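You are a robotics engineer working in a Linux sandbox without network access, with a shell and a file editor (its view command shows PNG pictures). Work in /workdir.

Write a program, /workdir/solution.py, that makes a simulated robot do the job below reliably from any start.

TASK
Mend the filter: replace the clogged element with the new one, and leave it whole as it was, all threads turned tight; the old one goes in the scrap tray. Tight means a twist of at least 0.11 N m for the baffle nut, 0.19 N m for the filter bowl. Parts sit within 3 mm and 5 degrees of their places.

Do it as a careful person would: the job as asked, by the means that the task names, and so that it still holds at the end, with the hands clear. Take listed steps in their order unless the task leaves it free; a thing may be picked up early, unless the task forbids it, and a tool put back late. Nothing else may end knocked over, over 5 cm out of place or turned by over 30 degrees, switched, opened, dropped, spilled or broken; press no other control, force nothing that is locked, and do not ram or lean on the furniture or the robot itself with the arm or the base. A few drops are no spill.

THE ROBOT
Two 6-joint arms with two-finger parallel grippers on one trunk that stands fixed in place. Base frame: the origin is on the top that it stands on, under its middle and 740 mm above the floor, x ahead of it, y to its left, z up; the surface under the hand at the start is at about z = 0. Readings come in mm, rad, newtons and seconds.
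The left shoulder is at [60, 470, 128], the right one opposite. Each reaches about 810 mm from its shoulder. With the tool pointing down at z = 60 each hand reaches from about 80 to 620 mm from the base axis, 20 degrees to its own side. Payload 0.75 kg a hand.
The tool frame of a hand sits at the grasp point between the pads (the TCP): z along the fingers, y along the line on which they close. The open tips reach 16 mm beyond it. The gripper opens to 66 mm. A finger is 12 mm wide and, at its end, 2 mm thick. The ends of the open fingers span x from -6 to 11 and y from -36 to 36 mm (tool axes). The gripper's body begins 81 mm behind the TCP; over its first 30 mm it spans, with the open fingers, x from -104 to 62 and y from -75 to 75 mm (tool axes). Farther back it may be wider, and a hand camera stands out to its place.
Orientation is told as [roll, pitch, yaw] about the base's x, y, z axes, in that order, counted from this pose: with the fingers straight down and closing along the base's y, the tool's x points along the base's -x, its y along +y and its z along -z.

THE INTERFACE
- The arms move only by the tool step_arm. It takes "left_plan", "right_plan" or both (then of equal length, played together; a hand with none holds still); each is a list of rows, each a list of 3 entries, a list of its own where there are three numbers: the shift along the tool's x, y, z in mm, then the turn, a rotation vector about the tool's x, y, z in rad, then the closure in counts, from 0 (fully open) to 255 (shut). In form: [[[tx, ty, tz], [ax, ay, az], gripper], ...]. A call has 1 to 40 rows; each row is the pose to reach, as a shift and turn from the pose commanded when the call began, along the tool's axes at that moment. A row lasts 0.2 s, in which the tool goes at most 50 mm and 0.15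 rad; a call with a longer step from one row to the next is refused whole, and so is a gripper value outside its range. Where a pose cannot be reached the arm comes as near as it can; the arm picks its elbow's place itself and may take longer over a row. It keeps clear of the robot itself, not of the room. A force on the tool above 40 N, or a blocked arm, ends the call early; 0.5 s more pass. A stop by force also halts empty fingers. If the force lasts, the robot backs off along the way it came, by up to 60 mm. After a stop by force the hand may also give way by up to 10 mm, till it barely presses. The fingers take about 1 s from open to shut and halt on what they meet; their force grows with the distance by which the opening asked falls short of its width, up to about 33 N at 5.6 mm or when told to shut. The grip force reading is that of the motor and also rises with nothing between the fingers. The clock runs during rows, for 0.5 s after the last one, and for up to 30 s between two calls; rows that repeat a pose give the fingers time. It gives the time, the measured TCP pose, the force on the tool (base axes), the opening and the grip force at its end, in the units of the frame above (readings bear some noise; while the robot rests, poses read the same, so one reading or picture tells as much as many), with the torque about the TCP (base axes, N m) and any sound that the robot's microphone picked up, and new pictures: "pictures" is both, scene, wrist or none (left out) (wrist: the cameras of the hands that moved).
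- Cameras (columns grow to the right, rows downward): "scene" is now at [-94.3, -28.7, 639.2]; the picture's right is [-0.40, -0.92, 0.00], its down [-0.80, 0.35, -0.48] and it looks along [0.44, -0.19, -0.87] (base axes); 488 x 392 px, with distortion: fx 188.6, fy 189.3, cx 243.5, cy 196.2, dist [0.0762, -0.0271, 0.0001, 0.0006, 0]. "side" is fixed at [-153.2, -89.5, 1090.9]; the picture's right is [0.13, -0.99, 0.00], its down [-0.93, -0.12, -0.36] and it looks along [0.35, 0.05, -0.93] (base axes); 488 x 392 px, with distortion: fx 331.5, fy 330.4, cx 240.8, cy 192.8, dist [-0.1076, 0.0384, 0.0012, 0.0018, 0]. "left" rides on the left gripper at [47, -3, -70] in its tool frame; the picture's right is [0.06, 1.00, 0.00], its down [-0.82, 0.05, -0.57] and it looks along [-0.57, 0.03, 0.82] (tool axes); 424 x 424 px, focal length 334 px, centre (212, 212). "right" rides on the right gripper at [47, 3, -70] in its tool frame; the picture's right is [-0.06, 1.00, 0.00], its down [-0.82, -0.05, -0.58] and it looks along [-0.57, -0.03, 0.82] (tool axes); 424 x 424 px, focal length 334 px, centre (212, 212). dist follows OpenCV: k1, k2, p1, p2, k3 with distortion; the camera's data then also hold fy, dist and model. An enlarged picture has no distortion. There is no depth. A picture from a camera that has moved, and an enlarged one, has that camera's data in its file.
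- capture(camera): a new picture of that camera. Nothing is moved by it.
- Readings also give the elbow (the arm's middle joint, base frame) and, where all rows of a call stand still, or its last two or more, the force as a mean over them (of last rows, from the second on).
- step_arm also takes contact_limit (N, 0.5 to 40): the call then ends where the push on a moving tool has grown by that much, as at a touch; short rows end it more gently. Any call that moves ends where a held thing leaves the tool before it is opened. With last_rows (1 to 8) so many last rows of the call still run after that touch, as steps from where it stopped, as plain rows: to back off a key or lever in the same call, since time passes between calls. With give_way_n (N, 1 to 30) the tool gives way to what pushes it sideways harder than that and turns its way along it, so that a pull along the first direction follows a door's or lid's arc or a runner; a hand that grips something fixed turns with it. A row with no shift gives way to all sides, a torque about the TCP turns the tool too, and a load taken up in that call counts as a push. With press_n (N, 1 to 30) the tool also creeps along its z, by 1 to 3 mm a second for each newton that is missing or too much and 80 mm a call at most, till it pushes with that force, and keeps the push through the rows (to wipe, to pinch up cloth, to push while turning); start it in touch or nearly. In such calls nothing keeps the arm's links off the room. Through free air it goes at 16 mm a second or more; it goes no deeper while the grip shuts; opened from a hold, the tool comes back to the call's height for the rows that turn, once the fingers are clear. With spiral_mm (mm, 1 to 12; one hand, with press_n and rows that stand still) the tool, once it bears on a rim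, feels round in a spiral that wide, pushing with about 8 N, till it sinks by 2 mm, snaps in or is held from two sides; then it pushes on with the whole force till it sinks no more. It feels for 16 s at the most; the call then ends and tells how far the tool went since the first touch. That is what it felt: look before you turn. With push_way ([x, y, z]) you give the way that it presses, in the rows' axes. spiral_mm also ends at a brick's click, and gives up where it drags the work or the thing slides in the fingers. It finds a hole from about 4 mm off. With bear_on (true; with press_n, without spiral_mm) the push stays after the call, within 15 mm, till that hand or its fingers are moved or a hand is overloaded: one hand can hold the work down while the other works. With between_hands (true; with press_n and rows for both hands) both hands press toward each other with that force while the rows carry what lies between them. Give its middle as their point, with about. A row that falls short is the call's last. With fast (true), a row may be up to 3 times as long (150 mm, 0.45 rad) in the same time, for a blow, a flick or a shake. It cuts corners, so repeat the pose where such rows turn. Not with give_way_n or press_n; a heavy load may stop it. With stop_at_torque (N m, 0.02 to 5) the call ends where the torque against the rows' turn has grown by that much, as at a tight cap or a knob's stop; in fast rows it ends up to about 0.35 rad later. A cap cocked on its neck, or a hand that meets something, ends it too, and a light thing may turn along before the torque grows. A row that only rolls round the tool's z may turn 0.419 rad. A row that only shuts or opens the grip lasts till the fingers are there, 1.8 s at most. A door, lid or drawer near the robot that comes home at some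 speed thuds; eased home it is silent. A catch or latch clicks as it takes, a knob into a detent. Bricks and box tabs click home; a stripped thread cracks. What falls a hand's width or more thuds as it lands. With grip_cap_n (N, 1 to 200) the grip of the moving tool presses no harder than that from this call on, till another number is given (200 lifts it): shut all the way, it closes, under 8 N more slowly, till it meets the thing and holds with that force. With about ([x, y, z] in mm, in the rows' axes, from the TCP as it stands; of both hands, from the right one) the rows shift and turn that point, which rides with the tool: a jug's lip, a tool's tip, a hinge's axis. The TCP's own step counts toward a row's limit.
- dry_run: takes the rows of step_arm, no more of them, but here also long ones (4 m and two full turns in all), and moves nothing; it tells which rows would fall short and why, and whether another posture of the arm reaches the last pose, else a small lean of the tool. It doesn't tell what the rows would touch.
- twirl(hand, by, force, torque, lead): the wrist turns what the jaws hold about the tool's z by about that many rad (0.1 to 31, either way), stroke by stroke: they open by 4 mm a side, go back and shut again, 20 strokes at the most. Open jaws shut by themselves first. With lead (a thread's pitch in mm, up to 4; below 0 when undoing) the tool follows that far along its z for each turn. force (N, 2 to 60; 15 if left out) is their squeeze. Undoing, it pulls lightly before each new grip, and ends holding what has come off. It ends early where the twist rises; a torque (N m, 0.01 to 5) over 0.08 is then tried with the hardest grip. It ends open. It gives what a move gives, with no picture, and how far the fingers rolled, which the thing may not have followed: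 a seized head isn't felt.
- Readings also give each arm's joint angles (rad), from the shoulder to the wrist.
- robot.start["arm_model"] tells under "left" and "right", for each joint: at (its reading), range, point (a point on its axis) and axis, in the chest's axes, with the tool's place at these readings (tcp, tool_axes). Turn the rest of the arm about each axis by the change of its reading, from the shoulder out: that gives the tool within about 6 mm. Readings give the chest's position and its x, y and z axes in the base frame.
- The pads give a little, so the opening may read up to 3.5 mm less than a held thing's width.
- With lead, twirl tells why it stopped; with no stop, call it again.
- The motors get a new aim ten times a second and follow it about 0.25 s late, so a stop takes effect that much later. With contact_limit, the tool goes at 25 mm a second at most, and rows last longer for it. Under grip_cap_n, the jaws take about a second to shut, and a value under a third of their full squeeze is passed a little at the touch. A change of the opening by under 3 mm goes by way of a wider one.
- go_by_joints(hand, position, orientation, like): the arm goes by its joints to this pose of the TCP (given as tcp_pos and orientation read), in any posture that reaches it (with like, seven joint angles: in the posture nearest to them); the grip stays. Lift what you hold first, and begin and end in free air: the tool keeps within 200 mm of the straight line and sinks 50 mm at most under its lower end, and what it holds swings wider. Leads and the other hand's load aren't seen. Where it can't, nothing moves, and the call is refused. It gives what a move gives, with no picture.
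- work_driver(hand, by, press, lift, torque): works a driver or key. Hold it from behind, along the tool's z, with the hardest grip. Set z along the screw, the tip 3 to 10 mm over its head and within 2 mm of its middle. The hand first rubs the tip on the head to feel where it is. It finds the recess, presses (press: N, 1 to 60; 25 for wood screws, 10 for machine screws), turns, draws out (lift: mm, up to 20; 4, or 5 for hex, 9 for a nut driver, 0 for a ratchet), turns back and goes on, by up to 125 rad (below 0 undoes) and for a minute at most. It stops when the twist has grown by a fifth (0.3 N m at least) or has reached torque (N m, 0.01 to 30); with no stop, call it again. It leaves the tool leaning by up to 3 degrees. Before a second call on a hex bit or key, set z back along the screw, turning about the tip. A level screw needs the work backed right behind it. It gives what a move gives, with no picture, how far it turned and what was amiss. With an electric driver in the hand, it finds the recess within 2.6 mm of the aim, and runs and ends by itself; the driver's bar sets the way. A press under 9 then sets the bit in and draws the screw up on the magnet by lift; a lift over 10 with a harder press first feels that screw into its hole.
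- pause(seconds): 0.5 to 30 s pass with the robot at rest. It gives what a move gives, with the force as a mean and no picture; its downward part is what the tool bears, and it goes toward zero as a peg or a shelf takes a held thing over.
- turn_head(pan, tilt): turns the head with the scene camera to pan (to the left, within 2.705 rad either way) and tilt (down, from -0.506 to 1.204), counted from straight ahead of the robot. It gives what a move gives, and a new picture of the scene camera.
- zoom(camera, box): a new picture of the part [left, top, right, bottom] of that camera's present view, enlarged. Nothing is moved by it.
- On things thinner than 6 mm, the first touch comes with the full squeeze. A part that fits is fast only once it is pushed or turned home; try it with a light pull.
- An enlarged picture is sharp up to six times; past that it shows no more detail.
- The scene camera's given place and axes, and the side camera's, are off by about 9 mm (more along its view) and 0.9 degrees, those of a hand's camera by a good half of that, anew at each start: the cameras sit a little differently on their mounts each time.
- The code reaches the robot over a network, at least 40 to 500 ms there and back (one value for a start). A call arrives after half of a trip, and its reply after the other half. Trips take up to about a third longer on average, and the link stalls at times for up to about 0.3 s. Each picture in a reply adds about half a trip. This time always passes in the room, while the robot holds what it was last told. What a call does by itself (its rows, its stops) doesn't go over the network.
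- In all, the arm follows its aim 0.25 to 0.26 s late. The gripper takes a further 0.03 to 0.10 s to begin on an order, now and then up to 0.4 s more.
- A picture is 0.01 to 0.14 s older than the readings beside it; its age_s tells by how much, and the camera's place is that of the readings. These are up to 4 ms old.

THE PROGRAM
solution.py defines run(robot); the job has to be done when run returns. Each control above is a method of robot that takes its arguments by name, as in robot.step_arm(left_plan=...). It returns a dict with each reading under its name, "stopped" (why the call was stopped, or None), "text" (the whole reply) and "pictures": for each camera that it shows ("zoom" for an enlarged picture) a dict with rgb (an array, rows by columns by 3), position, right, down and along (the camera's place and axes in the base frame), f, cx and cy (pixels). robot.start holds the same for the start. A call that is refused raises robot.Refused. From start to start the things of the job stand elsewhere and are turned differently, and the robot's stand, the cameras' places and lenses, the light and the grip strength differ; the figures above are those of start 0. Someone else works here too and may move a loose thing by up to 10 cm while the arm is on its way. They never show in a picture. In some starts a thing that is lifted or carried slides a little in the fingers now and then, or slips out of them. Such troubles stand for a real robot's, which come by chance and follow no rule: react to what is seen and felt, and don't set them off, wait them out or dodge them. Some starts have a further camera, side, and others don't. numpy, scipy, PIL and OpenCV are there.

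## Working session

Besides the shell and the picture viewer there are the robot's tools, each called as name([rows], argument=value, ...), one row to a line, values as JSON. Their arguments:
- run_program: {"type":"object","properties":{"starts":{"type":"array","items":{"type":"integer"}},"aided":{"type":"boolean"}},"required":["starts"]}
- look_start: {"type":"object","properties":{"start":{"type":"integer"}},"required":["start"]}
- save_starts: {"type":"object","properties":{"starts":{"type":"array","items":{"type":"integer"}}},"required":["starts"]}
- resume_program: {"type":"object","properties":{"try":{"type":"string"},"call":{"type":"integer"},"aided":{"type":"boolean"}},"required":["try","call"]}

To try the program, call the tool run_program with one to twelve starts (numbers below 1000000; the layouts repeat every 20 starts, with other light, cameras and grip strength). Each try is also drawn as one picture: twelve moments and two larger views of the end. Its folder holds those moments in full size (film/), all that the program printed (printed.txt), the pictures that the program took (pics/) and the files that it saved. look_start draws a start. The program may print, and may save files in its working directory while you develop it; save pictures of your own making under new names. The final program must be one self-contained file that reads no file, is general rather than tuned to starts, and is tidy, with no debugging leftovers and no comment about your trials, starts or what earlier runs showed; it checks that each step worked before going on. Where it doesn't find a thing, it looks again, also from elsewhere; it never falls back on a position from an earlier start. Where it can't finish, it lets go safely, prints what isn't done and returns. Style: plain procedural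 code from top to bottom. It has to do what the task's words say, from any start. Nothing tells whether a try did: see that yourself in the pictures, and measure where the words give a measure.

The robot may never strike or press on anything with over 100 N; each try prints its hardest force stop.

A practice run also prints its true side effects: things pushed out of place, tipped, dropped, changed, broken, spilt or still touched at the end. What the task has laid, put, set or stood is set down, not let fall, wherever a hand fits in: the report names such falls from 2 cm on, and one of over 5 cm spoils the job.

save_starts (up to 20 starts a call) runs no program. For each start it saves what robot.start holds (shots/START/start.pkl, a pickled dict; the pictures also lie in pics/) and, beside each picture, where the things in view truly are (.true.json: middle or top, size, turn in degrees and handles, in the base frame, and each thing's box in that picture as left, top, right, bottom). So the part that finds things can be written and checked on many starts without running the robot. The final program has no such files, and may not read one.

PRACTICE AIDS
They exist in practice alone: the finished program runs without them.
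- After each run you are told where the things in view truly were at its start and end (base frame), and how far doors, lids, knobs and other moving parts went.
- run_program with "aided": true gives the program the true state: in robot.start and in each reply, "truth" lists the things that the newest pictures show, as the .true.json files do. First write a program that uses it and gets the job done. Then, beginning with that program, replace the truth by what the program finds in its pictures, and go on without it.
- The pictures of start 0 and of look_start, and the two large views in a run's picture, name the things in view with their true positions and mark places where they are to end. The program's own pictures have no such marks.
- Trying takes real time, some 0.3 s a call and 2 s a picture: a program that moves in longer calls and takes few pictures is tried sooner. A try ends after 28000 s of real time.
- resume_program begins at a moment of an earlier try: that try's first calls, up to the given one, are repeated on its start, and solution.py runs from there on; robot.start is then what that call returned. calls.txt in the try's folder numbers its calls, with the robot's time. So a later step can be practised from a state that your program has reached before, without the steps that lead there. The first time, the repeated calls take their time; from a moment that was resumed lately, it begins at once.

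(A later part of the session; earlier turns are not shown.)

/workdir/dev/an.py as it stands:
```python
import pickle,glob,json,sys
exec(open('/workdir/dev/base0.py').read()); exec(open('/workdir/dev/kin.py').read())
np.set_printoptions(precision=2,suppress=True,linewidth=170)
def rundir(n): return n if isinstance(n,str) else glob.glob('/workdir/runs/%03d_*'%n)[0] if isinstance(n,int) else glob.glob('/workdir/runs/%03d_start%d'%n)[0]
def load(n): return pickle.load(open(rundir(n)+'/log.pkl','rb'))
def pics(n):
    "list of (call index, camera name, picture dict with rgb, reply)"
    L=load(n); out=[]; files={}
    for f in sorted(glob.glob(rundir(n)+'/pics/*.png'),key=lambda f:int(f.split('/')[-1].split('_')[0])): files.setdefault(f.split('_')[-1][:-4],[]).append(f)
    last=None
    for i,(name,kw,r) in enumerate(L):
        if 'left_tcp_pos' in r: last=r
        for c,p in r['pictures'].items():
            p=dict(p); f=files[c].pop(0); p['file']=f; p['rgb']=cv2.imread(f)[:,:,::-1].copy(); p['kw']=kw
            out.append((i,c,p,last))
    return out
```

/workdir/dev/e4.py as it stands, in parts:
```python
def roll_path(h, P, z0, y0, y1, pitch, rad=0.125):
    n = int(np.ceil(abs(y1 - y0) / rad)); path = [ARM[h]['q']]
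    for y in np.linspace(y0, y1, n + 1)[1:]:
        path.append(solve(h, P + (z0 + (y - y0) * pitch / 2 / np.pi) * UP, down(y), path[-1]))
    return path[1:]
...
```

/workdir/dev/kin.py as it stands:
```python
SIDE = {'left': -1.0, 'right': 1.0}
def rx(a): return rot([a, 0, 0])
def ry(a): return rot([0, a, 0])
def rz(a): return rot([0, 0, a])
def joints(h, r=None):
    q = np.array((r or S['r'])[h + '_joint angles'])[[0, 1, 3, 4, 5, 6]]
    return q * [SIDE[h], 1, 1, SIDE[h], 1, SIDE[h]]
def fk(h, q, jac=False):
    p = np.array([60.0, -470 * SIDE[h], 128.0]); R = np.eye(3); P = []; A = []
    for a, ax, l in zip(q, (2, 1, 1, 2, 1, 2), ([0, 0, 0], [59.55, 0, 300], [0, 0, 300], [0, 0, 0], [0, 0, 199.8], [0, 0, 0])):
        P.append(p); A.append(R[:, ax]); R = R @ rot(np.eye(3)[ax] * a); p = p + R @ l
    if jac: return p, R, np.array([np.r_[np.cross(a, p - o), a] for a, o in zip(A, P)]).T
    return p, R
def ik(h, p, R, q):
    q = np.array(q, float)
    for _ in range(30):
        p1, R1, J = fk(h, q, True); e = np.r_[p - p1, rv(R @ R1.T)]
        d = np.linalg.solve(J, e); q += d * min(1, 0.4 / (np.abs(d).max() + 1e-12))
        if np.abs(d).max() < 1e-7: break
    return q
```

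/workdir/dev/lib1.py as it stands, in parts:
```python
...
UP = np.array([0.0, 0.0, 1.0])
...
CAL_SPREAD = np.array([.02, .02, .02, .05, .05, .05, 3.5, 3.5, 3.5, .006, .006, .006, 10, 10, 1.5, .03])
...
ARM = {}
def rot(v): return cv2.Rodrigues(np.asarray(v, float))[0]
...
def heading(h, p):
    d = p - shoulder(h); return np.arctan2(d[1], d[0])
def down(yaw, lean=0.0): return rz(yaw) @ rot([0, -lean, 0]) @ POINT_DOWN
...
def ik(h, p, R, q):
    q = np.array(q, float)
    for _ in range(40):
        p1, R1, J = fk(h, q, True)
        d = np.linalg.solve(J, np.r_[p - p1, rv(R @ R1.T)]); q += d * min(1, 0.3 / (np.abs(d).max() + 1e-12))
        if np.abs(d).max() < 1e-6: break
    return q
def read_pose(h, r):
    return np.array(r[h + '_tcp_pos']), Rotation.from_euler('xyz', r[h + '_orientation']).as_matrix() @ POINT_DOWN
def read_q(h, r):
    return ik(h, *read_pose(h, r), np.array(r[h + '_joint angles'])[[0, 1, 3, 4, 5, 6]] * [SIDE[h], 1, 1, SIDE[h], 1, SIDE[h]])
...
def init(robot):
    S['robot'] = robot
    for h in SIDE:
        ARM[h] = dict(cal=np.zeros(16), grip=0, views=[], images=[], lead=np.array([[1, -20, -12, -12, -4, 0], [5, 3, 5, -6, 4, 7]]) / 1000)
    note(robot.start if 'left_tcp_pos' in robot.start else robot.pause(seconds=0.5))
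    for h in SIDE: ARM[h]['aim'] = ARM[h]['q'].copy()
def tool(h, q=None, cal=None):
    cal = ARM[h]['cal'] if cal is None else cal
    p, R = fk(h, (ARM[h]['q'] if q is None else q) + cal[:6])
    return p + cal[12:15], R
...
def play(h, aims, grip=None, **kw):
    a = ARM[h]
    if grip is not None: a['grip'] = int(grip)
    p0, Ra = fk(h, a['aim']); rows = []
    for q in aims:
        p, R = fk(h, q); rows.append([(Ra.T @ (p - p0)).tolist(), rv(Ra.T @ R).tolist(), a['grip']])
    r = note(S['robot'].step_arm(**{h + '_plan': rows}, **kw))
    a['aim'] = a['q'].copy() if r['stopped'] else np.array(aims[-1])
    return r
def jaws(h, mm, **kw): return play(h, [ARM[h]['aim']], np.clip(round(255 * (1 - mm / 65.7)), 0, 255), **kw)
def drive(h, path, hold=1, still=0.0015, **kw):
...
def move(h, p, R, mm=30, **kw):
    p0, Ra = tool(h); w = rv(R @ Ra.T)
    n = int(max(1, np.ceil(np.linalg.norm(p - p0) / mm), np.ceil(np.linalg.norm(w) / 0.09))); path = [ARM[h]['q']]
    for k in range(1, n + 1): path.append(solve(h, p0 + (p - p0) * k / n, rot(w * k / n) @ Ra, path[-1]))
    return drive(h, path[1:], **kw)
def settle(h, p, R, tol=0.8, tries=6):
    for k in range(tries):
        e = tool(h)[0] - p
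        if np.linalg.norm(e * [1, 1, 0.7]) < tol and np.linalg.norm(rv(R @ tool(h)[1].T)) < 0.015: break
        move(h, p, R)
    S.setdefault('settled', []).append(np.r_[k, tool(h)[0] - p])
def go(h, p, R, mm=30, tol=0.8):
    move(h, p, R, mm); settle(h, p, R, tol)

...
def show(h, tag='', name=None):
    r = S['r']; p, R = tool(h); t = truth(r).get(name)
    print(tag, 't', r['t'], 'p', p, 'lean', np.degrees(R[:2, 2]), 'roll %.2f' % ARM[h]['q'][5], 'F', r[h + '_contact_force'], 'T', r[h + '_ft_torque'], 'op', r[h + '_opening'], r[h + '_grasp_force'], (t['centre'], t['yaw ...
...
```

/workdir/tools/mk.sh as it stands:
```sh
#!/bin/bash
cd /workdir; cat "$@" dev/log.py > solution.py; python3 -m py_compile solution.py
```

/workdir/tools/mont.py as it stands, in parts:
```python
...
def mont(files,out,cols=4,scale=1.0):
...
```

```bash
cd /workdir; d=$(ls -d runs/* | tail -1); sed 's/ roll [-0-9.]*//; s/ t [0-9.]*//; s/\.0\b//g; s/  */ /g' $d/out.txt
```

```text
[13] cal 0.7968892364946677 [ 17.26 -2.29 -1.53 -55.13 53.9 53.63 2.71 4.96 -5.78 6.4 0.6 -8.58 9.05 4.31 -0.59 3.15]
[33] stroke p [164.07 -0.22 102.11] lean [ 0.07 -0.07] F [1.8, -5, -8.1] T [-0.18, 0.28, -0.04] op 48.4 32.5 ([164, 0, 98], 70, 0, [49, 146])
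[34] pull p [164.17 -0.12 102.21] lean [ 0.07 -0.07] F [0.1, -4.9, -21.2] T [-0.38, -0.13, -0.01] op 48.4 32.8 ([164, 0, 98], 70, 0, [49, 146])
[41] stroke p [164.15 -0.02 104.39] lean [ 0.06 -0.21] F [-0.8, 4.7, -0.6] T [-0.22, -0.17, -0.02] op 49.9 32.9 ([164, 0, 99], -130, 0, [50, 147])
[42] pull p [164.03 0.18 104.74] lean [0.05 0.13] F [0.9, -4.9, -13.6] T [-0.24, -0.12, -0.01] op 49.9 32.6 ([164, 0, 99], -130, 0, [50, 147])
[50] stroke p [164.56 -1.04 102.14] lean [-0.08 -0.1 ] F [0.4, 0.4, -12] T [-0.37, 0.1, -0.05] op 49.5 32.6 ([164, 0, 99], 29, 0, [51, 148])
[51] pull p [164.46 -0.83 102.53] lean [-0.01 -0.05] F [0.9, -5.3, -19.5] T [-0.32, -0.03, -0.11] op 49.5 32.7 ([164, 0, 99], 30, 0, [51, 148])
[58] stroke p [164.32 -0.33 105.45] lean [-0.08 0.04] F [-0.9, 5.3, -1.7] T [-0.41, 0.16, -0.09] op 48.6 33 ([164, 0, 100], -170, 0, [52, 149])
[59] pull p [164.22 -0.23 105.45] lean [-0.07 0.05] F [-0.2, -0.8, -15.2] T [-0.4, -0.04, 0.01] op 48.6 33 ([164, 0, 100], -170, 0, [52, 149])
[66] stroke p [163.5 1.16 107.15] lean [-0.09 0.02] F [-1, 4.7, -3.3] T [0.07, 0.16, -0.09] op 49.3 31.7 ([164, 0, 101], -13, 0, [53, 150])
[67] pull p [163.48 1.16 107.2 ] lean [-0.17 0.26] F [-0.9, 6.6, -10.9] T [-0.2, -0.02, -0.04] op 49.2 32.1 ([164, 0, 101], -13, 0, [53, 150])
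[75] stroke p [164.04 0.38 104.41] lean [ 0.07 -0.02] F [1.7, -6.6, -14.3] T [-0.21, 0.05, -0.07] op 50 32.9 ([164, 0, 102], 147, 0, [54, 151])
[76] pull p [164.04 0.38 104.41] lean [ 0.07 -0.02] F [2, -9, -19.8] T [-0.31, -0.09, -0.08] op 50 32.6 ([164, 0, 102], 147, 0, [54, 151])
[83] stroke p [163.71 -0.01 108.14] lean [0.03 0.1 ] F [-0.5, 0.3, -2.5] T [-0.05, -0.03, -0.06] op 48.3 33.1 ([164, 0, 104], -53, 0, [55, 153])
[84] pull p [163.55 0.38 112.89] lean [-0.09 0.3 ] F [0.7, -0.6, -4.2] T [-0.12, -0.05, -0.02] op 48.3 32.5 ([164, 0, 109], -53, 0, [60, 157])
[85] lift p [163.58 -0.47 138.89] lean [-0.09 0.27] F [0.1, -0.7, -3.7] T [-0.09, -0.03, -0.01] op 48.3 32.6 ([164, -1, 135], -53, 0, [86, 183])
[86] lift p [163.43 -0.07 184.45] lean [-0.04 0.11] F [-0.5, 0, -3.6] T [-0.11, -0.02, 0] op 48.3 32.4 ([164, -1, 180], -53, 0, [131, 229])
[87] carry p [221.06 195.86 190.68] lean [ 0.7 -1.37] F [1.2, -3.9, 0.1] T [0.02, -0.05, 0.01] op 48.3 33 ([222, 195, 187], -46, 2, [137, 236])
[93] put 6 p [221.32 198.78 63.33] lean [0.14 0.03] F [0.3, -0.5, 1] T [0.08, 0.13, 0.02] op 48.3 33.2 ([222, 198, 59], -46, 0, [10, 108])
[94] put 3 p [221.11 199.07 59.32] lean [ 0.1 -0.25] F [0.1, -0.1, 1.4] T [0.08, 0.04, -0.03] op 48.3 32.8 ([221, 198, 55], -46, 0, [7, 104])
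[95] put 1 p [220.02 197.87 56.32] lean [ 0.15 -0.09] F [0.2, -1.4, 0.1] T [0.08, 0.06, 0.05] op 48.3 32.7 ([220, 197, 52], -46, 0, [4, 101])
[96] put -1 p [221.62 198.41 54.71] lean [ 0.12 -0.27] F [0.6, -1.5, 1.5] T [0.09, 0.02, -0.03] op 48.3 33.2 ([222, 198, 51], -46, 0, [2, 99])
[97] put -3 p [221.56 198.83 52.61] lean [ 0.13 -0.27] F [0.9, -0.7, 5.4] T [0.18, 0.14, -0.03] op 48.3 32.5 ([222, 198, 49], -46, 0, [0, 97])
[98] put -5 p [221.68 198.64 52.4 ] lean [ 0.16 -0.31] F [0.7, 1.5, 12.3] T [0.12, 0.27, -0.07] op 48.3 32.7 ([222, 198, 49], -46, 0, [0, 97])
[100] open p [221.18 199.44 60.47] lean [ 0.57 -0.79] F [0, -0.1, -1.1] T [0.03, 0, -0.02] op 65.3 0.2 ([221, 199, 49], -46, 0, [0, 97])
[101] up p [221.27 199.26 130.24] lean [ 0.56 -1.09] F [-0.6, 0.2, -1.7] T [-0.11, 0.01, -0.02] op 65.3 0 ([221, 199, 49], -46, 0, [0, 97])
[112] check {0: [0.3, -0.1], 2: [0.3, 0.3]}
[117] check {2: [0.4, -0.4]}
[121] stroke p [163.62 0.86 114.3 ] lean [-0.22 0.17] F [2.2, -8.5, -0.4] T [0.09, 0.12, -0.05] op 23.3 32.8 ([164, 0, 103], 70, 0, [94, 111])
[122] pull p [163.63 1. 114.38] lean [0.02 0.36] F [0.4, -0.2, -20.1] T [-0.25, -0.06, 0.03] op 23.3 32.7 ([164, 0, 103], 70, 0, [94, 111])
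[128] stroke p [164.33 -0.31 115.87] lean [-0.05 0.19] F [-0.4, 4.3, -6.5] T [-0.15, -0.02, -0.05] op 23.6 33.1 ([164, 0, 103], -132, 0, [95, 112])
[129] pull p [164.33 -0.31 115.97] lean [-0.03 0.22] F [1.6, -3.6, -19.5] T [-0.27, -0.11, 0.01] op 23.6 33.2 ([164, 0, 103], -131, 0, [95, 112])
[135] stroke p [163.4 2.1 117.66] lean [0.04 0.32] F [0.3, -1.3, -0.9] T [0.02, 0.15, -0.04] op 23.6 32.9 ([164, 0, 104], 29, 0, [95, 112])
[136] pull p [163.47 2.18 117.84] lean [-0.11 0.63] F [0.7, 3, -15.4] T [-0.22, -0.1, -0.08] op 23.6 33.2 ([164, 0, 104], 30, 0, [95, 112])
[144] stroke p [163.94 0.09 116.54] lean [0.01 0.1 ] F [0.5, -2.9, -3.8] T [0.13, -0.07, -0.06] op 23.4 32.9 ([164, 0, 104], -170, 0, [96, 113])
[145] pull p [163.94 0.1 116.54] lean [0.02 0.11] F [1.2, -2.2, -18.5] T [-0.25, -0.17, -0.01] op 23.4 32.7 ([164, 0, 104], -170, 0, [96, 113])
[151] stroke p [163.68 1.06 117.63] lean [-0.28 0.27] F [-0.4, 3.2, -0.6] T [-0.04, 0.1, -0.02] op 23.7 32.2 ([164, 0, 105], -11, 0, [96, 113])
[152] pull p [163.59 1.09 117.82] lean [-0.06 0.54] F [-1.4, 3.7, -18] T [-0.19, 0.07, -0.02] op 23.5 32.9 ([164, 0, 105], -11, 0, [96, 113])
[157] stroke p [164.29 -0.24 117.43] lean [-0.27 0.3 ] F [-1.1, 3.7, 1.3] T [-0.17, 0.11, 0] op 23.6 33.2 ([164, 0, 105], 148, 0, [97, 114])
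[158] pull p [164.23 -0.28 117.55] lean [0.14 0.37] F [0.8, -1.5, -16.3] T [-0.23, 0.01, 0.03] op 23.6 32.7 ([164, 0, 105], 148, 0, [97, 114])
[163] stroke p [163.86 1.27 118.75] lean [-0.25 0.5 ] F [-0.9, 5.2, 3.4] T [0.07, 0.14, -0.03] op 23.2 33.2 ([164, 0, 106], -51, 0, [97, 114])
[164] pull p [163.87 1.39 118.81] lean [-0.06 0.53] F [-0.1, 0.5, -13.3] T [-0.15, 0.09, 0.01] op 23.2 32.7 ([164, 0, 106], -51, 0, [97, 114])
[169] stroke p [163.87 0.58 119.91] lean [-0.17 0.34] F [-1.4, 6.7, 6.2] T [0.08, 0.04, -0.02] op 23.8 33.1 ([164, 0, 106], 107, 0, [97, 115])
[170] pull p [163.59 0.72 120.31] lean [0.07 0.66] F [-2, 4, -14.8] T [-0.12, -0.14, -0.01] op 23.2 33.3 ([164, 0, 106], 106, 0, [98, 115])
[177] stroke p [163.8 0.28 120.84] lean [-0.1 -0.08] F [0.5, 3.2, 0.3] T [-0.21, -0.03, -0.05] op 23.8 32.8 ([164, 0, 106], -101, 0, [98, 115])
[178] pull p [163.77 0.29 120.93] lean [-0.12 0.5 ] F [0.7, 2.3, -9.5] T [-0.3, -0.03, -0.02] op 23.8 32.9 ([164, 0, 106], -101, 0, [98, 115])
[184] stroke p [164.19 0.38 119.37] lean [-0.1 0.17] F [0, 2.1, -14] T [-0.18, -0.11, -0.06] op 23.8 32.6 ([164, 0, 107], 56, 0, [98, 115])
[185] pull p [163.97 0.58 120.72] lean [-0.16 0.4 ] F [0.1, 2.1, -20.1] T [-0.2, -0.11, -0.02] op 23.8 33.3 ([164, 0, 107], 57, 0, [98, 115])
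[190] stroke p [164.07 0.07 120.43] lean [-0.27 0.29] F [-1.3, 7.9, -0.2] T [-0.13, -0.02, -0.04] op 23.2 33.3 ([164, 0, 107], -142, 0, [99, 116])
[191] pull p [164.19 0.11 120.68] lean [0.09 0.48] F [2.6, -5.3, -13.4] T [-0.03, 0.07, -0.01] op 23.2 33 ([164, 0, 107], -142, 0, [99, 116])
[196] stroke p [164.27 0.07 120.12] lean [-0.25 0.23] F [-0.6, 4.9, 0.4] T [-0.14, 0.12, -0.05] op 23.7 33 ([164, 0, 108], 18, 0, [99, 116])
[197] pull p [164.18 0.18 120.2 ] lean [-0.16 0.23] F [1.4, -4.6, -15.2] T [-0.25, -0.05, -0.01] op 23.7 32.7 ([164, 0, 108], 18, 0, [99, 116])
[203] stroke p [163.93 0.21 122.53] lean [ 0.18 -0.4 ] F [0.6, -0.8, -3.9] T [-0.07, -0.25, -0.08] op 23.5 33.2 ([164, 0, 108], 178, 0, [100, 117])
[204] pull p [163.97 0.09 122.61] lean [-0.12 0.37] F [0.1, 5.8, -7] T [-0.23, -0.03, -0.06] op 23.5 32.8 ([164, 0, 108], 178, 0, [100, 117])
[212] stroke p [164.14 0.35 124.1 ] lean [-0.35 -0.07] F [0, 4, -0.8] T [0, 0, 0] op 23.3 33 ([164, 0, 110], -21, 1, [102, 119])
[213] pull p [162.6 -2.07 131.7 ] lean [ 0.02 -0.19] F [0.4, 0.2, -2.1] T [-0.08, 0.04, 0.05] op 23.3 33 ([163, -3, 118], -21, 0, [109, 126])
[214] lift p [164.67 -1.45 161.57] lean [-0.24 -0.12] F [-0.3, 0.3, -3.4] T [-0.1, -0.05, 0.01] op 23.3 32.8 ([165, -2, 148], -21, 0, [139, 156])
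[215] carry p [129.21 178.98 163.45] lean [ 0.08 -1.03] F [0.9, -5.2, 1.4] T [0.08, 0.03, 0.03] op 23.3 32.6 ([130, 178, 150], -31, 1, [141, 159])
[218] put 6 p [129.44 178.57 29.82] lean [-0.28 -0.4 ] F [-0.5, -1.1, 1.8] T [0.09, -0.02, -0.01] op 23.3 33.1 ([129, 178, 17], -32, 0, [8, 25])
[219] put 3 p [131.28 178.38 26.48] lean [ 0.19 -0.13] F [0.2, -2.1, 1.9] T [0.12, 0.03, 0.04] op 23.3 32.7 ([132, 179, 13], -31, 0, [4, 22])
[220] put 1 p [129.12 179.29 22.65] lean [-0.27 -0.22] F [-0.2, 0.7, 1.3] T [-0.07, 0, 0.03] op 23.3 32.6 ([129, 179, 9], -32, 0, [1, 18])
[221] put -1 p [130.31 179.15 21.88] lean [ 0.04 -0.29] F [0.3, 0.8, 6.7] T [0.07, 0.12, -0.01] op 23.3 32.7 ([130, 179, 9], -31, 0, [0, 17])
[222] put -3 p [130.31 179.05 21.78] lean [ 0.03 -0.29] F [-0.7, 3.1, 13.6] T [0.06, 0.09, 0.04] op 23.3 33 ([130, 179, 9], -31, 0, [0, 17])
[223] put -5 p [130.31 179.05 21.78] lean [ 0.03 -0.3 ] F [-0.8, 4.5, 17.3] T [0.18, 0.06, 0.06] op 23.3 33.2 ([130, 179, 9], -31, 0, [0, 17])
[225] open p [129.75 180.17 22.14] lean [0.02 0.12] F [0.8, -0.6, -0.6] T [0.08, 0.03, 0.02] op 45.5 0.1 ([130, 180, 9], -31, 0, [0, 17])
[226] up p [128.77 178.25 97.66] lean [-0.03 -1.18] F [-0.9, 0.2, -2.5] T [-0.1, 0.01, 0] op 45.5 0.1 ([130, 180, 9], -31, 0, [0, 17])
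[234] check {2: [0.5, -0.1]}
[239] check {2: [1.8, 0.7]}
[240] shut p [164.19 1.07 87.13] lean [0.1 0.16] F [-0.5, -1.2, 0.2] T [-0.07, -0.08, -0.01] op 26 33.1 ([164, 0, 76], -90, 0, [58, 94])
[241] lift p [161.73 -1.34 160.45] lean [-0.27 -0.3 ] F [-0.3, -1.3, -2.4] T [-0.07, -0.04, 0.02] op 26 33 ([162, -2, 149], -90, 1, [131, 167])
[242] carry p [262.5 110.87 165.86] lean [ 0.25 -0.63] F [2.4, -6.3, 1.3] T [0.1, -0.03, 0.02] op 26 32.7 ([263, 110, 154], -74, 1, [136, 172])
[247] put 6 p [261.42 108.37 37.8 ] lean [ 0.27 -0.24] F [0.4, -0.6, 1.9] T [0.09, 0.09, 0.03] op 26 33.5 ([262, 107, 26], -74, 1, [8, 45])
[248] put 3 p [259.94 107.79 33.42] lean [-0.25 -0.22] F [-0.4, -0.8, 0.9] T [0.1, 0.05, 0] op 26 32.7 ([260, 107, 22], -73, 1, [4, 40])
[249] put 1 p [261.37 108.45 32.86] lean [ 0.05 -0.17] F [0.9, -2.5, -0.8] T [0.07, 0.07, 0] op 26 33.4 ([261, 107, 22], -73, 1, [3, 40])
[250] put -1 p [261.71 108.44 29.96] lean [-0.01 -0.29] F [-0.3, -1, 2] T [0.06, 0, -0.04] op 26 32.8 ([262, 108, 19], -73, 1, [0, 37])
[251] put -3 p [262.09 107.5 29.28] lean [ 0.28 -0.52] F [0.1, -1.8, 8.7] T [0.17, 0.07, 0.03] op 26 33.1 ([262, 107, 18], -74, 0, [0, 36])
[252] put -5 p [262.11 107.43 29.27] lean [ 0.38 -0.45] F [-0.4, -0.7, 12.6] T [0.2, 0.12, 0.03] op 26 33.3 ([262, 107, 18], -74, 0, [0, 36])
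[254] open p [259.47 108.87 33.95] lean [-0.17 -0.77] F [2, -5.7, -1.7] T [-0.01, -0.02, -0.02] op 50.3 0 ([260, 108, 18], -74, 0, [0, 36])
[255] up p [259.95 107.88 106.79] lean [ 0.45 -1.03] F [0.8, -1.4, -3.2] T [-0.11, 0, -0.02] op 50.3 0.1 ([260, 108, 18], -74, 0, [0, 36])
```

```bash
cd /workdir
cat > tools/sh.py <<'E'
exec(open('/workdir/dev/an.py').read()); sys.path.insert(0,'/workdir/tools'); from mont import mont
d=glob.glob('/workdir/runs/'+sys.argv[1])[0]; idx=[int(a) for a in sys.argv[4:]]
P=pics(d); F=[]
for k in idx:
    c=[x for x in P if x[0]>=k]
    if c: F.append(c[0][2]['file'])
mont(F,'/tmp/m.png',int(sys.argv[2]),float(sys.argv[3]))
E
python3 tools/sh.py '009*' 6 0.72 83 85 86 87 100 101 102 104 112 117 212 214 215 226 227 229 234 240 241 242 255 256 259 260; cp /tmp/m.png /tmp/n.png;  python3 tools/sh.py '009*' 4 1 103 228 257 258
```

```text
(no output)
```

View /tmp/n.png

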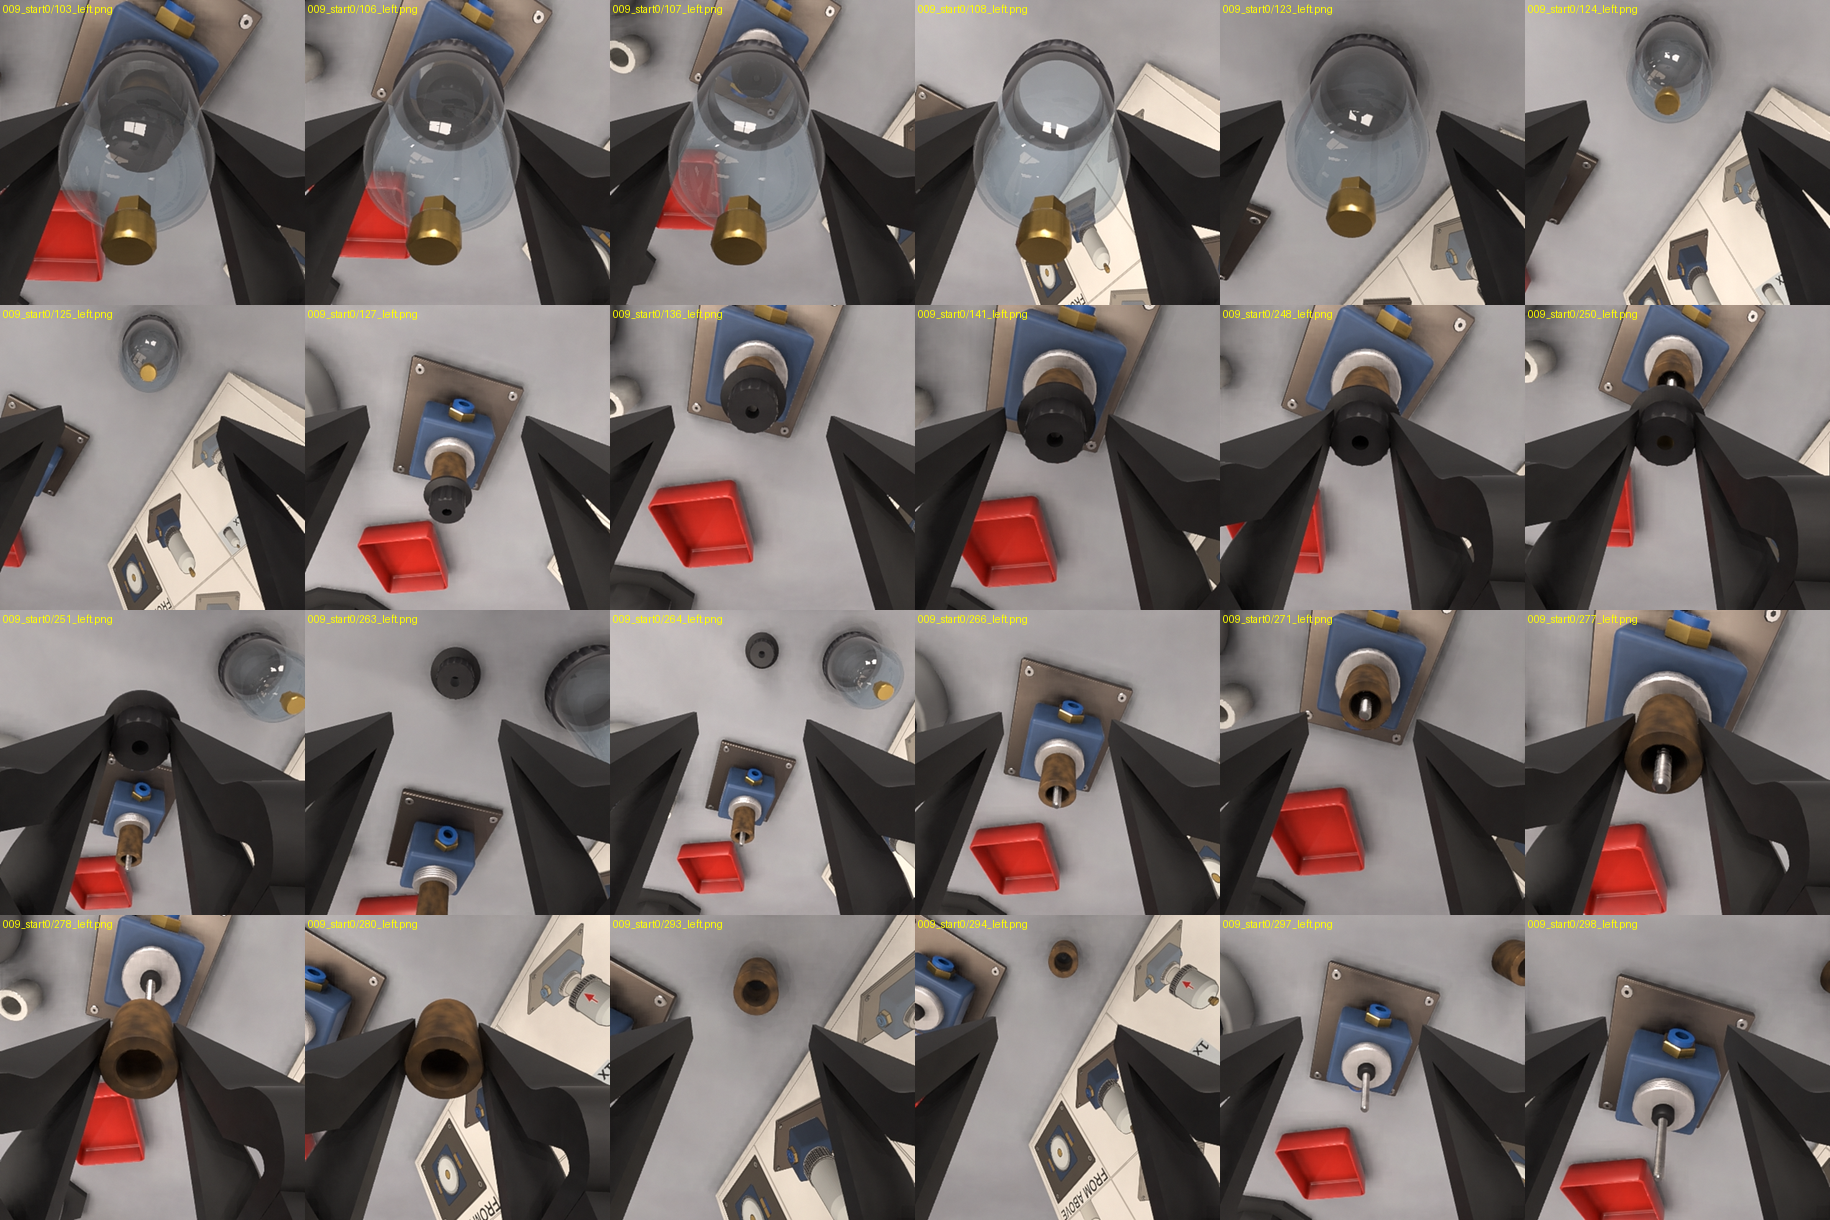

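View /tmp/m.png

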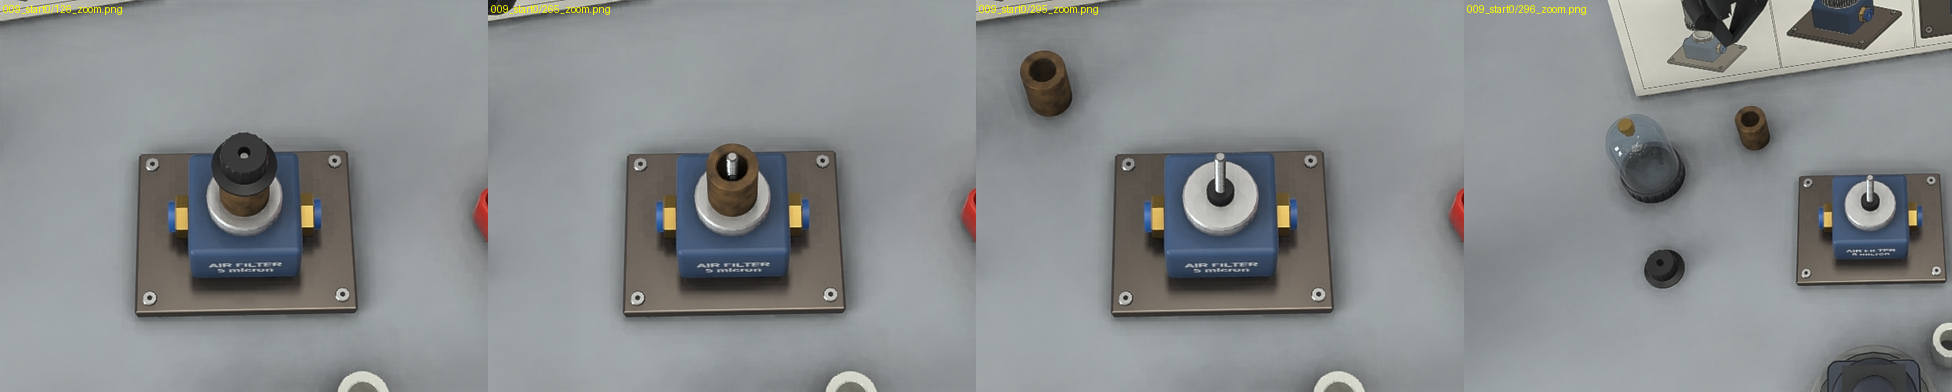

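```bash
cd /workdir; sed -n '1,/^def run/p' dev/e4.py | head -n -1 > dev/e4lib.py; cat >> dev/e4lib.py <<'E'
def pick(h, P, z, w, name, yaw=0):
    R = down(heading(h, P) + yaw)
    move(h, P + 170 * UP, R); jaws(h, w); go(h, P + (z + 50) * UP, R); go(h, P + z * UP, R, 10)
    jaws(h, 0, pictures='wrist'); show(h, 'grip', name)
    move(h, P + 185 * UP, R, 15)
def lower(h, P, z0, z1, R, name):
    for z in np.arange(z0, z1, -1.5):
        r = move(h, P + z * UP, R, learn=False, pictures='wrist'); show(h, 'low %.1f' % z, name)
        if r[h + '_contact_force'][2] > 6: break
def screw(h, F, y0, y1, pitch, width, name, tq):
    for k in range(18):
        z = tool(h)[0][2] - 0.5
        r = drive(h, roll_path(h, F, z, y1, y0, pitch), pictures='wrist', stop_at_torque=tq); show(h, 'stroke', name)
        if r['stopped']: return
        z = tool(h)[0][2]; jaws(h, width + 14)
        drive(h, roll_path(h, F, z, y0, y1, 0)); settle(h, F + z * UP, down(y1), 1.2, 3); jaws(h, 0)
E
cat > dev/e5.py <<'E'
def run(robot):
    init(robot); F = np.array([164., 0, 0]); h = 'left'; hd = heading(h, F); B = 'filter bowl'; N = 'baffle nut'; E = 'clogged element'
    ARM[h]['cal'] = np.array([17.26,-2.29,-1.53,-55.13,53.9,53.63,2.71,4.96,-5.78,6.4,0.6,-8.58,9.05,4.31,-0.59,3.15]) / np.where(CAL_SPREAD < 1, 1000, 1)
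    R = down(hd + 0.2); move(h, tool(h)[0] + 80 * UP, R)
    pick(h, np.array([260., 108, 0]), 30, 50, E)
    move(h, F + 170 * UP, R); go(h, F + 140 * UP, R); go(h, F + 102 * UP, R, 8); lower(h, F, 100, 80, R, E)
    jaws(h, 45, pictures='wrist'); move(h, F + 170 * UP, R, 10, pictures='wrist'); show(h, 'up', E)
    pick(h, np.array([130., 180, 0]), 22, 45, N)
    move(h, F + 160 * UP, R); go(h, F + 130 * UP, R, 10, 0.5); lower(h, F, 128.5, 112, R, N)
    screw(h, F, hd - 2.6, hd + 0.2, 1, 25, N, 0.15)
    a = ARM[h]
    for k in range(14):
        r = play(h, [a['aim'] + np.eye(6)[5] * 0.03] * 3, pictures='wrist'); show(h, 'more', N)
E
tools/mk.sh dev/lib1.py dev/vis1.py dev/e4lib.py dev/e5.py; cat > tools/out.sh <<'E'
#!/bin/bash
cd /workdir; d=$(ls -d runs/$1* | tail -1); echo $d; sed 's/ t [0-9.]*//; s/\.0\b//g; s/  */ /g; s/, /,/g; s/\[ /[/g' $d/out.txt
E
chmod +x tools/out.sh
```

```text
(no output)
```

resume_program(try="009_start0", call=260, aided=true)

```text
start 0: the program ran to its end; ended at 760 s after 135 calls; force stops 0; side effects: none; picture: runs/010_start0/film.png
truly, at the start (base frame, mm): new element middle [55.0, -61.0, 18.0], turned -86.0 degrees; baffle nut middle [164.0, 0.0, 102.0], turned -90.0 degrees; filter bowl middle [164.0, 0.0, 97.0], turned -90.0 degrees; clogged element middle [164.0, 0.0, 76.0], turned -90.0 degrees; scrap tray top [156.0, -215.0, 4.0], turned -65.0 degrees; leaflet holder middle [479.0, 540.0, 107.0], turned -90.0 degrees; scrap tray middle [156.0, -215.0, 15.0], turned -65.0 degrees
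truly, at the end (base frame, mm): new element middle [55.0, -61.0, 18.0], turned -86.0 degrees; baffle nut middle [164.0, 0.0, 105.0], turned -112.0 degrees; filter bowl middle [221.0, 199.0, 49.0], turned -46.0 degrees; clogged element middle [164.0, -1.0, 76.0], turned -80.0 degrees; scrap tray top [156.0, -215.0, 4.0], turned -65.0 degrees; scrap tray middle [156.0, -215.0, 15.0], turned -65.0 degrees; leaflet middle [434.0, 33.0, 133.0], turned -81.0 degrees
-0.37] roll 0.83 F [0.5, -0.2, -0.2] T [-0.08, -0.06, -0.05] op 0.2 24.5 ([164.0, 0.0, 105.0], -112.0, 0, [97.0, 114.0])
```

```bash
cd /workdir; tools/out.sh
```

```text
runs/010_start0
[14] grip p [261.18 109.67 28.12] lean [-0.06 0.34] roll -0.08 F [0.7,-0.3,5.4] T [0.05,0.13,0.01] op 26.1 32.6 ([262,108,18],-75,0,[0,36])
[25] low 100 p [163.66 0.16 99.68] lean [-0.1 0.16] roll -0.27 F [1.4,-4,1] T [0.1,-0.04,-0.04] op 26.1 32.8 ([164,-1,90],-80,0,[72,108])
[26] low 98.5 p [163.66 0.26 99.58] lean [-0.1 0.16] roll -0.27 F [0.4,-0.5,1.4] T [0.1,-0.02,0] op 26.1 32.9 ([164,-1,90],-80,0,[72,108])
[27] low 97 p [163.68 -0.13 99.35] lean [-0.05 0.06] roll -0.27 F [0.4,-2.5,0.9] T [0.14,-0.05,0.05] op 26.1 33 ([164,-1,90],-80,0,[71,108])
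[28] low 95.5 p [163.82 -0.65 94.46] lean [-0.09 0.04] roll -0.27 F [-0.1,-0.9,2] T [0.14,0.02,0] op 26.1 33.1 ([164,-2,85],-80,0,[67,103])
[29] low 94 p [163.13 0.25 93.27] lean [-0.11 0.1 ] roll -0.28 F [1,-7.5,0.4] T [0.09,0.04,-0.03] op 26.1 32.5 ([163,-1,83],-79,0,[65,101])
[30] low 92.5 p [163.43 0.47 93.26] lean [0.01 0.21] roll -0.27 F [-0.2,2.4,-2.3] T [0,0.03,0.05] op 26.1 33.1 ([164,-1,83],-80,0,[65,101])
[31] low 91 p [163.54 -0.14 93.25] lean [-0.05 0.05] roll -0.27 F [1.5,0,4.1] T [0.01,0.03,0.01] op 26.1 33.4 ([164,-2,83],-80,0,[65,101])
[32] low 89.5 p [163.33 0.36 91.88] lean [-0.04 0.32] roll -0.27 F [-0.6,3.2,5.9] T [0.18,0.05,0] op 26.1 33.1 ([164,-1,82],-80,0,[64,100])
[33] low 88 p [163.57 0.65 89.25] lean [-0.03 0.06] roll -0.27 F [-1,0.7,2.3] T [0.2,-0.03,-0.01] op 26.1 33 ([164,-1,79],-80,0,[61,98])
[34] low 86.5 p [163.48 0.54 85.9 ] lean [-0.13 0.26] roll -0.27 F [0.4,1.1,8.3] T [0.09,0.05,-0.02] op 26.1 33.1 ([164,-1,76],-80,0,[58,94])
[36] up p [163.36 -0.61 168.1 ] lean [-0.14 0.31] roll -0.27 F [0,0.4,-2.4] T [-0.14,0.02,-0.02] op 45 0 ([164,-1,76],-80,0,[58,94])
[48] grip p [129.95 179.56 22.53] lean [0.01 0.04] roll -0.08 F [0.9,-3.1,3.6] T [0.16,0.02,-0.02] op 23 33.4 ([130,180,9],-32,0,[0,17])
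[58] low 128.5 p [164.06 0.03 129. ] lean [0.16 0.06] roll -0.28 F [-0.6,1.4,0.2] T [-0.04,0.05,-0.01] op 23 33.5 ([164,0,110],-21,3,[101,120])
[59] low 127 p [163.74 -0.02 128.15] lean [-0.2 -0.12] roll -0.28 F [0.8,-3.1,2.9] T [0.09,-0.06,-0.01] op 23 33.1 ([164,0,109],-21,3,[100,119])
[60] low 125.5 p [164.24 0.1 127.25] lean [-0.05 0.09] roll -0.28 F [-1,0.6,13.3] T [0.26,0.2,0.02] op 23 33 ([164,0,108],-21,0,[100,117])
[61] stroke p [164.14 0.19 126.76] lean [-0.1 0.08] roll 2.52 F [0.5,-3.8,7] T [0.23,-0.1,0.07] op 23 32.8 ([164,0,108],179,0,[99,117])
[65] stroke p [163.26 0.83 127.14] lean [0.13 0.32] roll 2.52 F [-0.1,6.2,0.7] T [-0.14,0.05,0.01] op 23.9 32.6 ([164,0,108],18,0,[99,116])
[69] stroke p [163.55 0.52 127.55] lean [0.05 0.24] roll 2.52 F [0.2,1.3,5.9] T [0.1,-0.11,0.01] op 23.8 32.9 ([164,0,107],-143,0,[99,116])
[74] stroke p [163.73 0.38 127.48] lean [-0.21 0.04] roll 2.53 F [0,-1.4,7] T [0.22,-0.12,0.02] op 22.9 32.9 ([164,0,107],58,0,[98,115])
[80] stroke p [163.66 0.43 128.11] lean [0.13 0.08] roll 2.52 F [1.7,-4.6,4.5] T [0.16,0.04,0.04] op 23.4 32.8 ([164,0,106],-102,0,[98,115])
[87] stroke p [165.23 -1.91 130.95] lean [-0.14 -0.12] roll 2.52 F [0.1,0.6,2.4] T [0.1,0.04,0.02] op 0.3 25.8 ([164,0,106],-152,0,[98,115])
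[94] stroke p [165.14 -0.89 127.67] lean [-0. 0.27] roll 2.52 F [-2.2,6.9,4.7] T [0.2,-0.04,0.05] op 23.5 33.1 ([164,0,106],87,0,[97,114])
[101] stroke p [164.71 -4.48 132.42] lean [0.05 -0.76] roll 2.53 F [-1.2,2.1,-0.1] T [-0.12,-0.04,0.02] op 0 25 ([164,0,106],87,0,[97,114])
[105] stroke p [162.76 0.03 131.5 ] lean [0.09 -0.05] roll 2.52 F [1,-5.2,1.8] T [0.13,-0.01,-0.05] op 0 26.1 ([164,0,106],87,0,[97,114])
[111] stroke p [163.39 1.69 130.6 ] lean [-0.17 0.25] roll 2.53 F [0.7,-3.8,2.2] T [0.06,0.03,0.03] op 0 25.7 ([164,0,106],81,0,[97,114])
[116] stroke p [163.86 0.32 129.06] lean [0.13 -0.27] roll 2.53 F [0.4,-6.5,0.5] T [0.11,-0.03,0.02] op 23.2 33.2 ([164,0,105],-91,0,[97,114])
[121] >> stopped in row 8 (left hand): the held thing left the tool; the commanded pose is now the measured one ['stopped in row 8 (left hand): the held thing left the tool; the commanded pose is now the measured one']
[121] stroke p [166.74 -2.52 130.37] lean [-0.08 -0.56] roll 0.42 F [-0.4,0.5,0.3] T [-0.03,0.03,-0.01] op 0.2 24.4 ([164,0,105],-112,0,[97,114])
[122] more p [167.21 -1.82 130.4 ] lean [-0.07 -0.36] roll 0.44 F [0.3,-3.2,0.1] T [0.07,0.03,-0.01] op 0.2 24.8 ([164,0,105],-112,0,[97,114])
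[123] more p [167.31 -1.73 130.3 ] lean [-0.08 -0.4 ] roll 0.48 F [0.1,-0.6,-0.1] T [-0.06,-0.04,0] op 0.2 24.9 ([164,0,105],-112,0,[97,114])
[124] more p [167.8 -1.52 129.99] lean [-0.04 -0.33] roll 0.50 F [0,0.7,-0.7] T [-0.06,0.05,-0.03] op 0.2 24.8 ([164,0,105],-112,0,[97,114])
[125] more p [167.29 -1.44 130.03] lean [-0.2 -0.31] roll 0.54 F [-0.3,2.3,-0.5] T [-0.1,-0.1,0.01] op 0.2 24.7 ([164,0,105],-112,0,[97,114])
[126] more p [167.69 -1.23 130.01] lean [-0.09 -0.27] roll 0.56 F [-0.7,1.4,-0.1] T [-0.12,0,0.01] op 0.2 25.1 ([164,0,105],-112,0,[97,114])
[127] more p [167.6 -1.53 130.11] lean [-0.09 -0.32] roll 0.60 F [0.2,0.2,0.8] T [0.09,0.09,0.02] op 0.2 25.5 ([164,0,105],-112,0,[97,114])
[128] more p [167.38 -1.03 130.35] lean [-0.17 -0.16] roll 0.63 F [-0.9,2.5,-0.2] T [-0.07,-0.09,0] op 0.2 24.6 ([164,0,105],-112,0,[97,114])
[129] more p [167.91 -1.52 130.27] lean [0.02 -0.39] roll 0.66 F [-1,1.8,-0.9] T [-0.13,0.01,-0.01] op 0.2 24.7 ([164,0,105],-112,0,[97,114])
[130] more p [167.5 -1.53 130.31] lean [-0.09 -0.3 ] roll 0.69 F [-0.3,2,-0.7] T [-0.07,-0.07,0.02] op 0.2 25.3 ([164,0,105],-112,0,[97,114])
[131] more p [167.4 -1.54 130.31] lean [-0.16 -0.4 ] roll 0.72 F [0.6,-3.4,1.3] T [0.12,-0.02,-0.01] op 0.2 25.2 ([164,0,105],-112,0,[97,114])
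[132] more p [167.4 -1.74 130.22] lean [-0.19 -0.43] roll 0.75 F [-0.1,-2.6,0.6] T [0.1,0,0.01] op 0.2 24.7 ([164,0,105],-112,0,[97,114])
[133] more p [167.58 -0.72 130.51] lean [-0.03 -0.16] roll 0.78 F [0.7,1.3,-0.7] T [-0.08,0.05,0.01] op 0.2 24.7 ([164,0,105],-112,0,[97,114])
[134] more p [167.72 -1.92 129.97] lean [-0.03 -0.47] roll 0.81 F [1.2,-5.7,1.3] T [0.1,0.06,0.04] op 0.2 24.4 ([164,0,105],-112,0,[97,114])
[135] more p [167.3 -1.54 130.22] lean [-0.17 -0.37] roll 0.83 F [0.5,-0.2,-0.2] T [-0.08,-0.06,-0.05] op 0.2 24.5 ([164,0,105],-112,0,[97,114])
```

```bash
cd /workdir
cat > /tmp/a.py <<'E'
import pickle,glob
exec(open('/workdir/dev/lib1.py').read())
h='left'; X=[];Y=[];W=[]
for n in ('009','010'):
  L=pickle.load(open(glob.glob(f'runs/{n}*/log.pkl')[0],'rb')); cmd=read_pose(h,L[0][2]); q0=read_q(h,L[0][2])
  for i,(n,kw,r) in enumerate(L):
    if n=='step_arm' and 'left_plan' in kw:
        row=kw['left_plan'][-1]; cmd=(cmd[0]+cmd[1]@row[0],cmd[1]@rot(row[1])); q=read_q(h,r); qc=ik(h,*cmd,q)
        if r['stopped']: break
        if r['left_grasp_force']<5 and abs(cmd[0][1])<30: X.append(qc-q0);Y.append(qc-q)
        q0=q
X=np.array(X)*1000;Y=np.array(Y)*1000
ims=[]
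for j in range(6):
    im=np.full((400,600,3),255,np.uint8); s=5 if j in(1,2) else 10; o=(0,-15,0,-8,0,0)[j]
    for g in range(-60,61,10):
        c=(0,0,0) if g==0 else (220,220,220)
        cv2.line(im,(300+(g-o)*s,0),(300+(g-o)*s,400),c); cv2.line(im,(0,200-(g-o)*s),(600,200-(g-o)*s),c)
    for x,y in zip(X[:,j],Y[:,j]): cv2.circle(im,(int(np.clip(300+(x-o)*s,5,595)),int(200-(y-o)*s)),2,(0,0,255),-1)
    cv2.putText(im,str(j),(10,30),0,1,(0,0,0)); im[:,-2:]=(255,0,0); ims.append(im)
cv2.imwrite('/tmp/m.png',np.vstack([np.hstack(ims[:3]),np.hstack(ims[3:])]))
E
python3 /tmp/a.py
```

```text
(no output)
```

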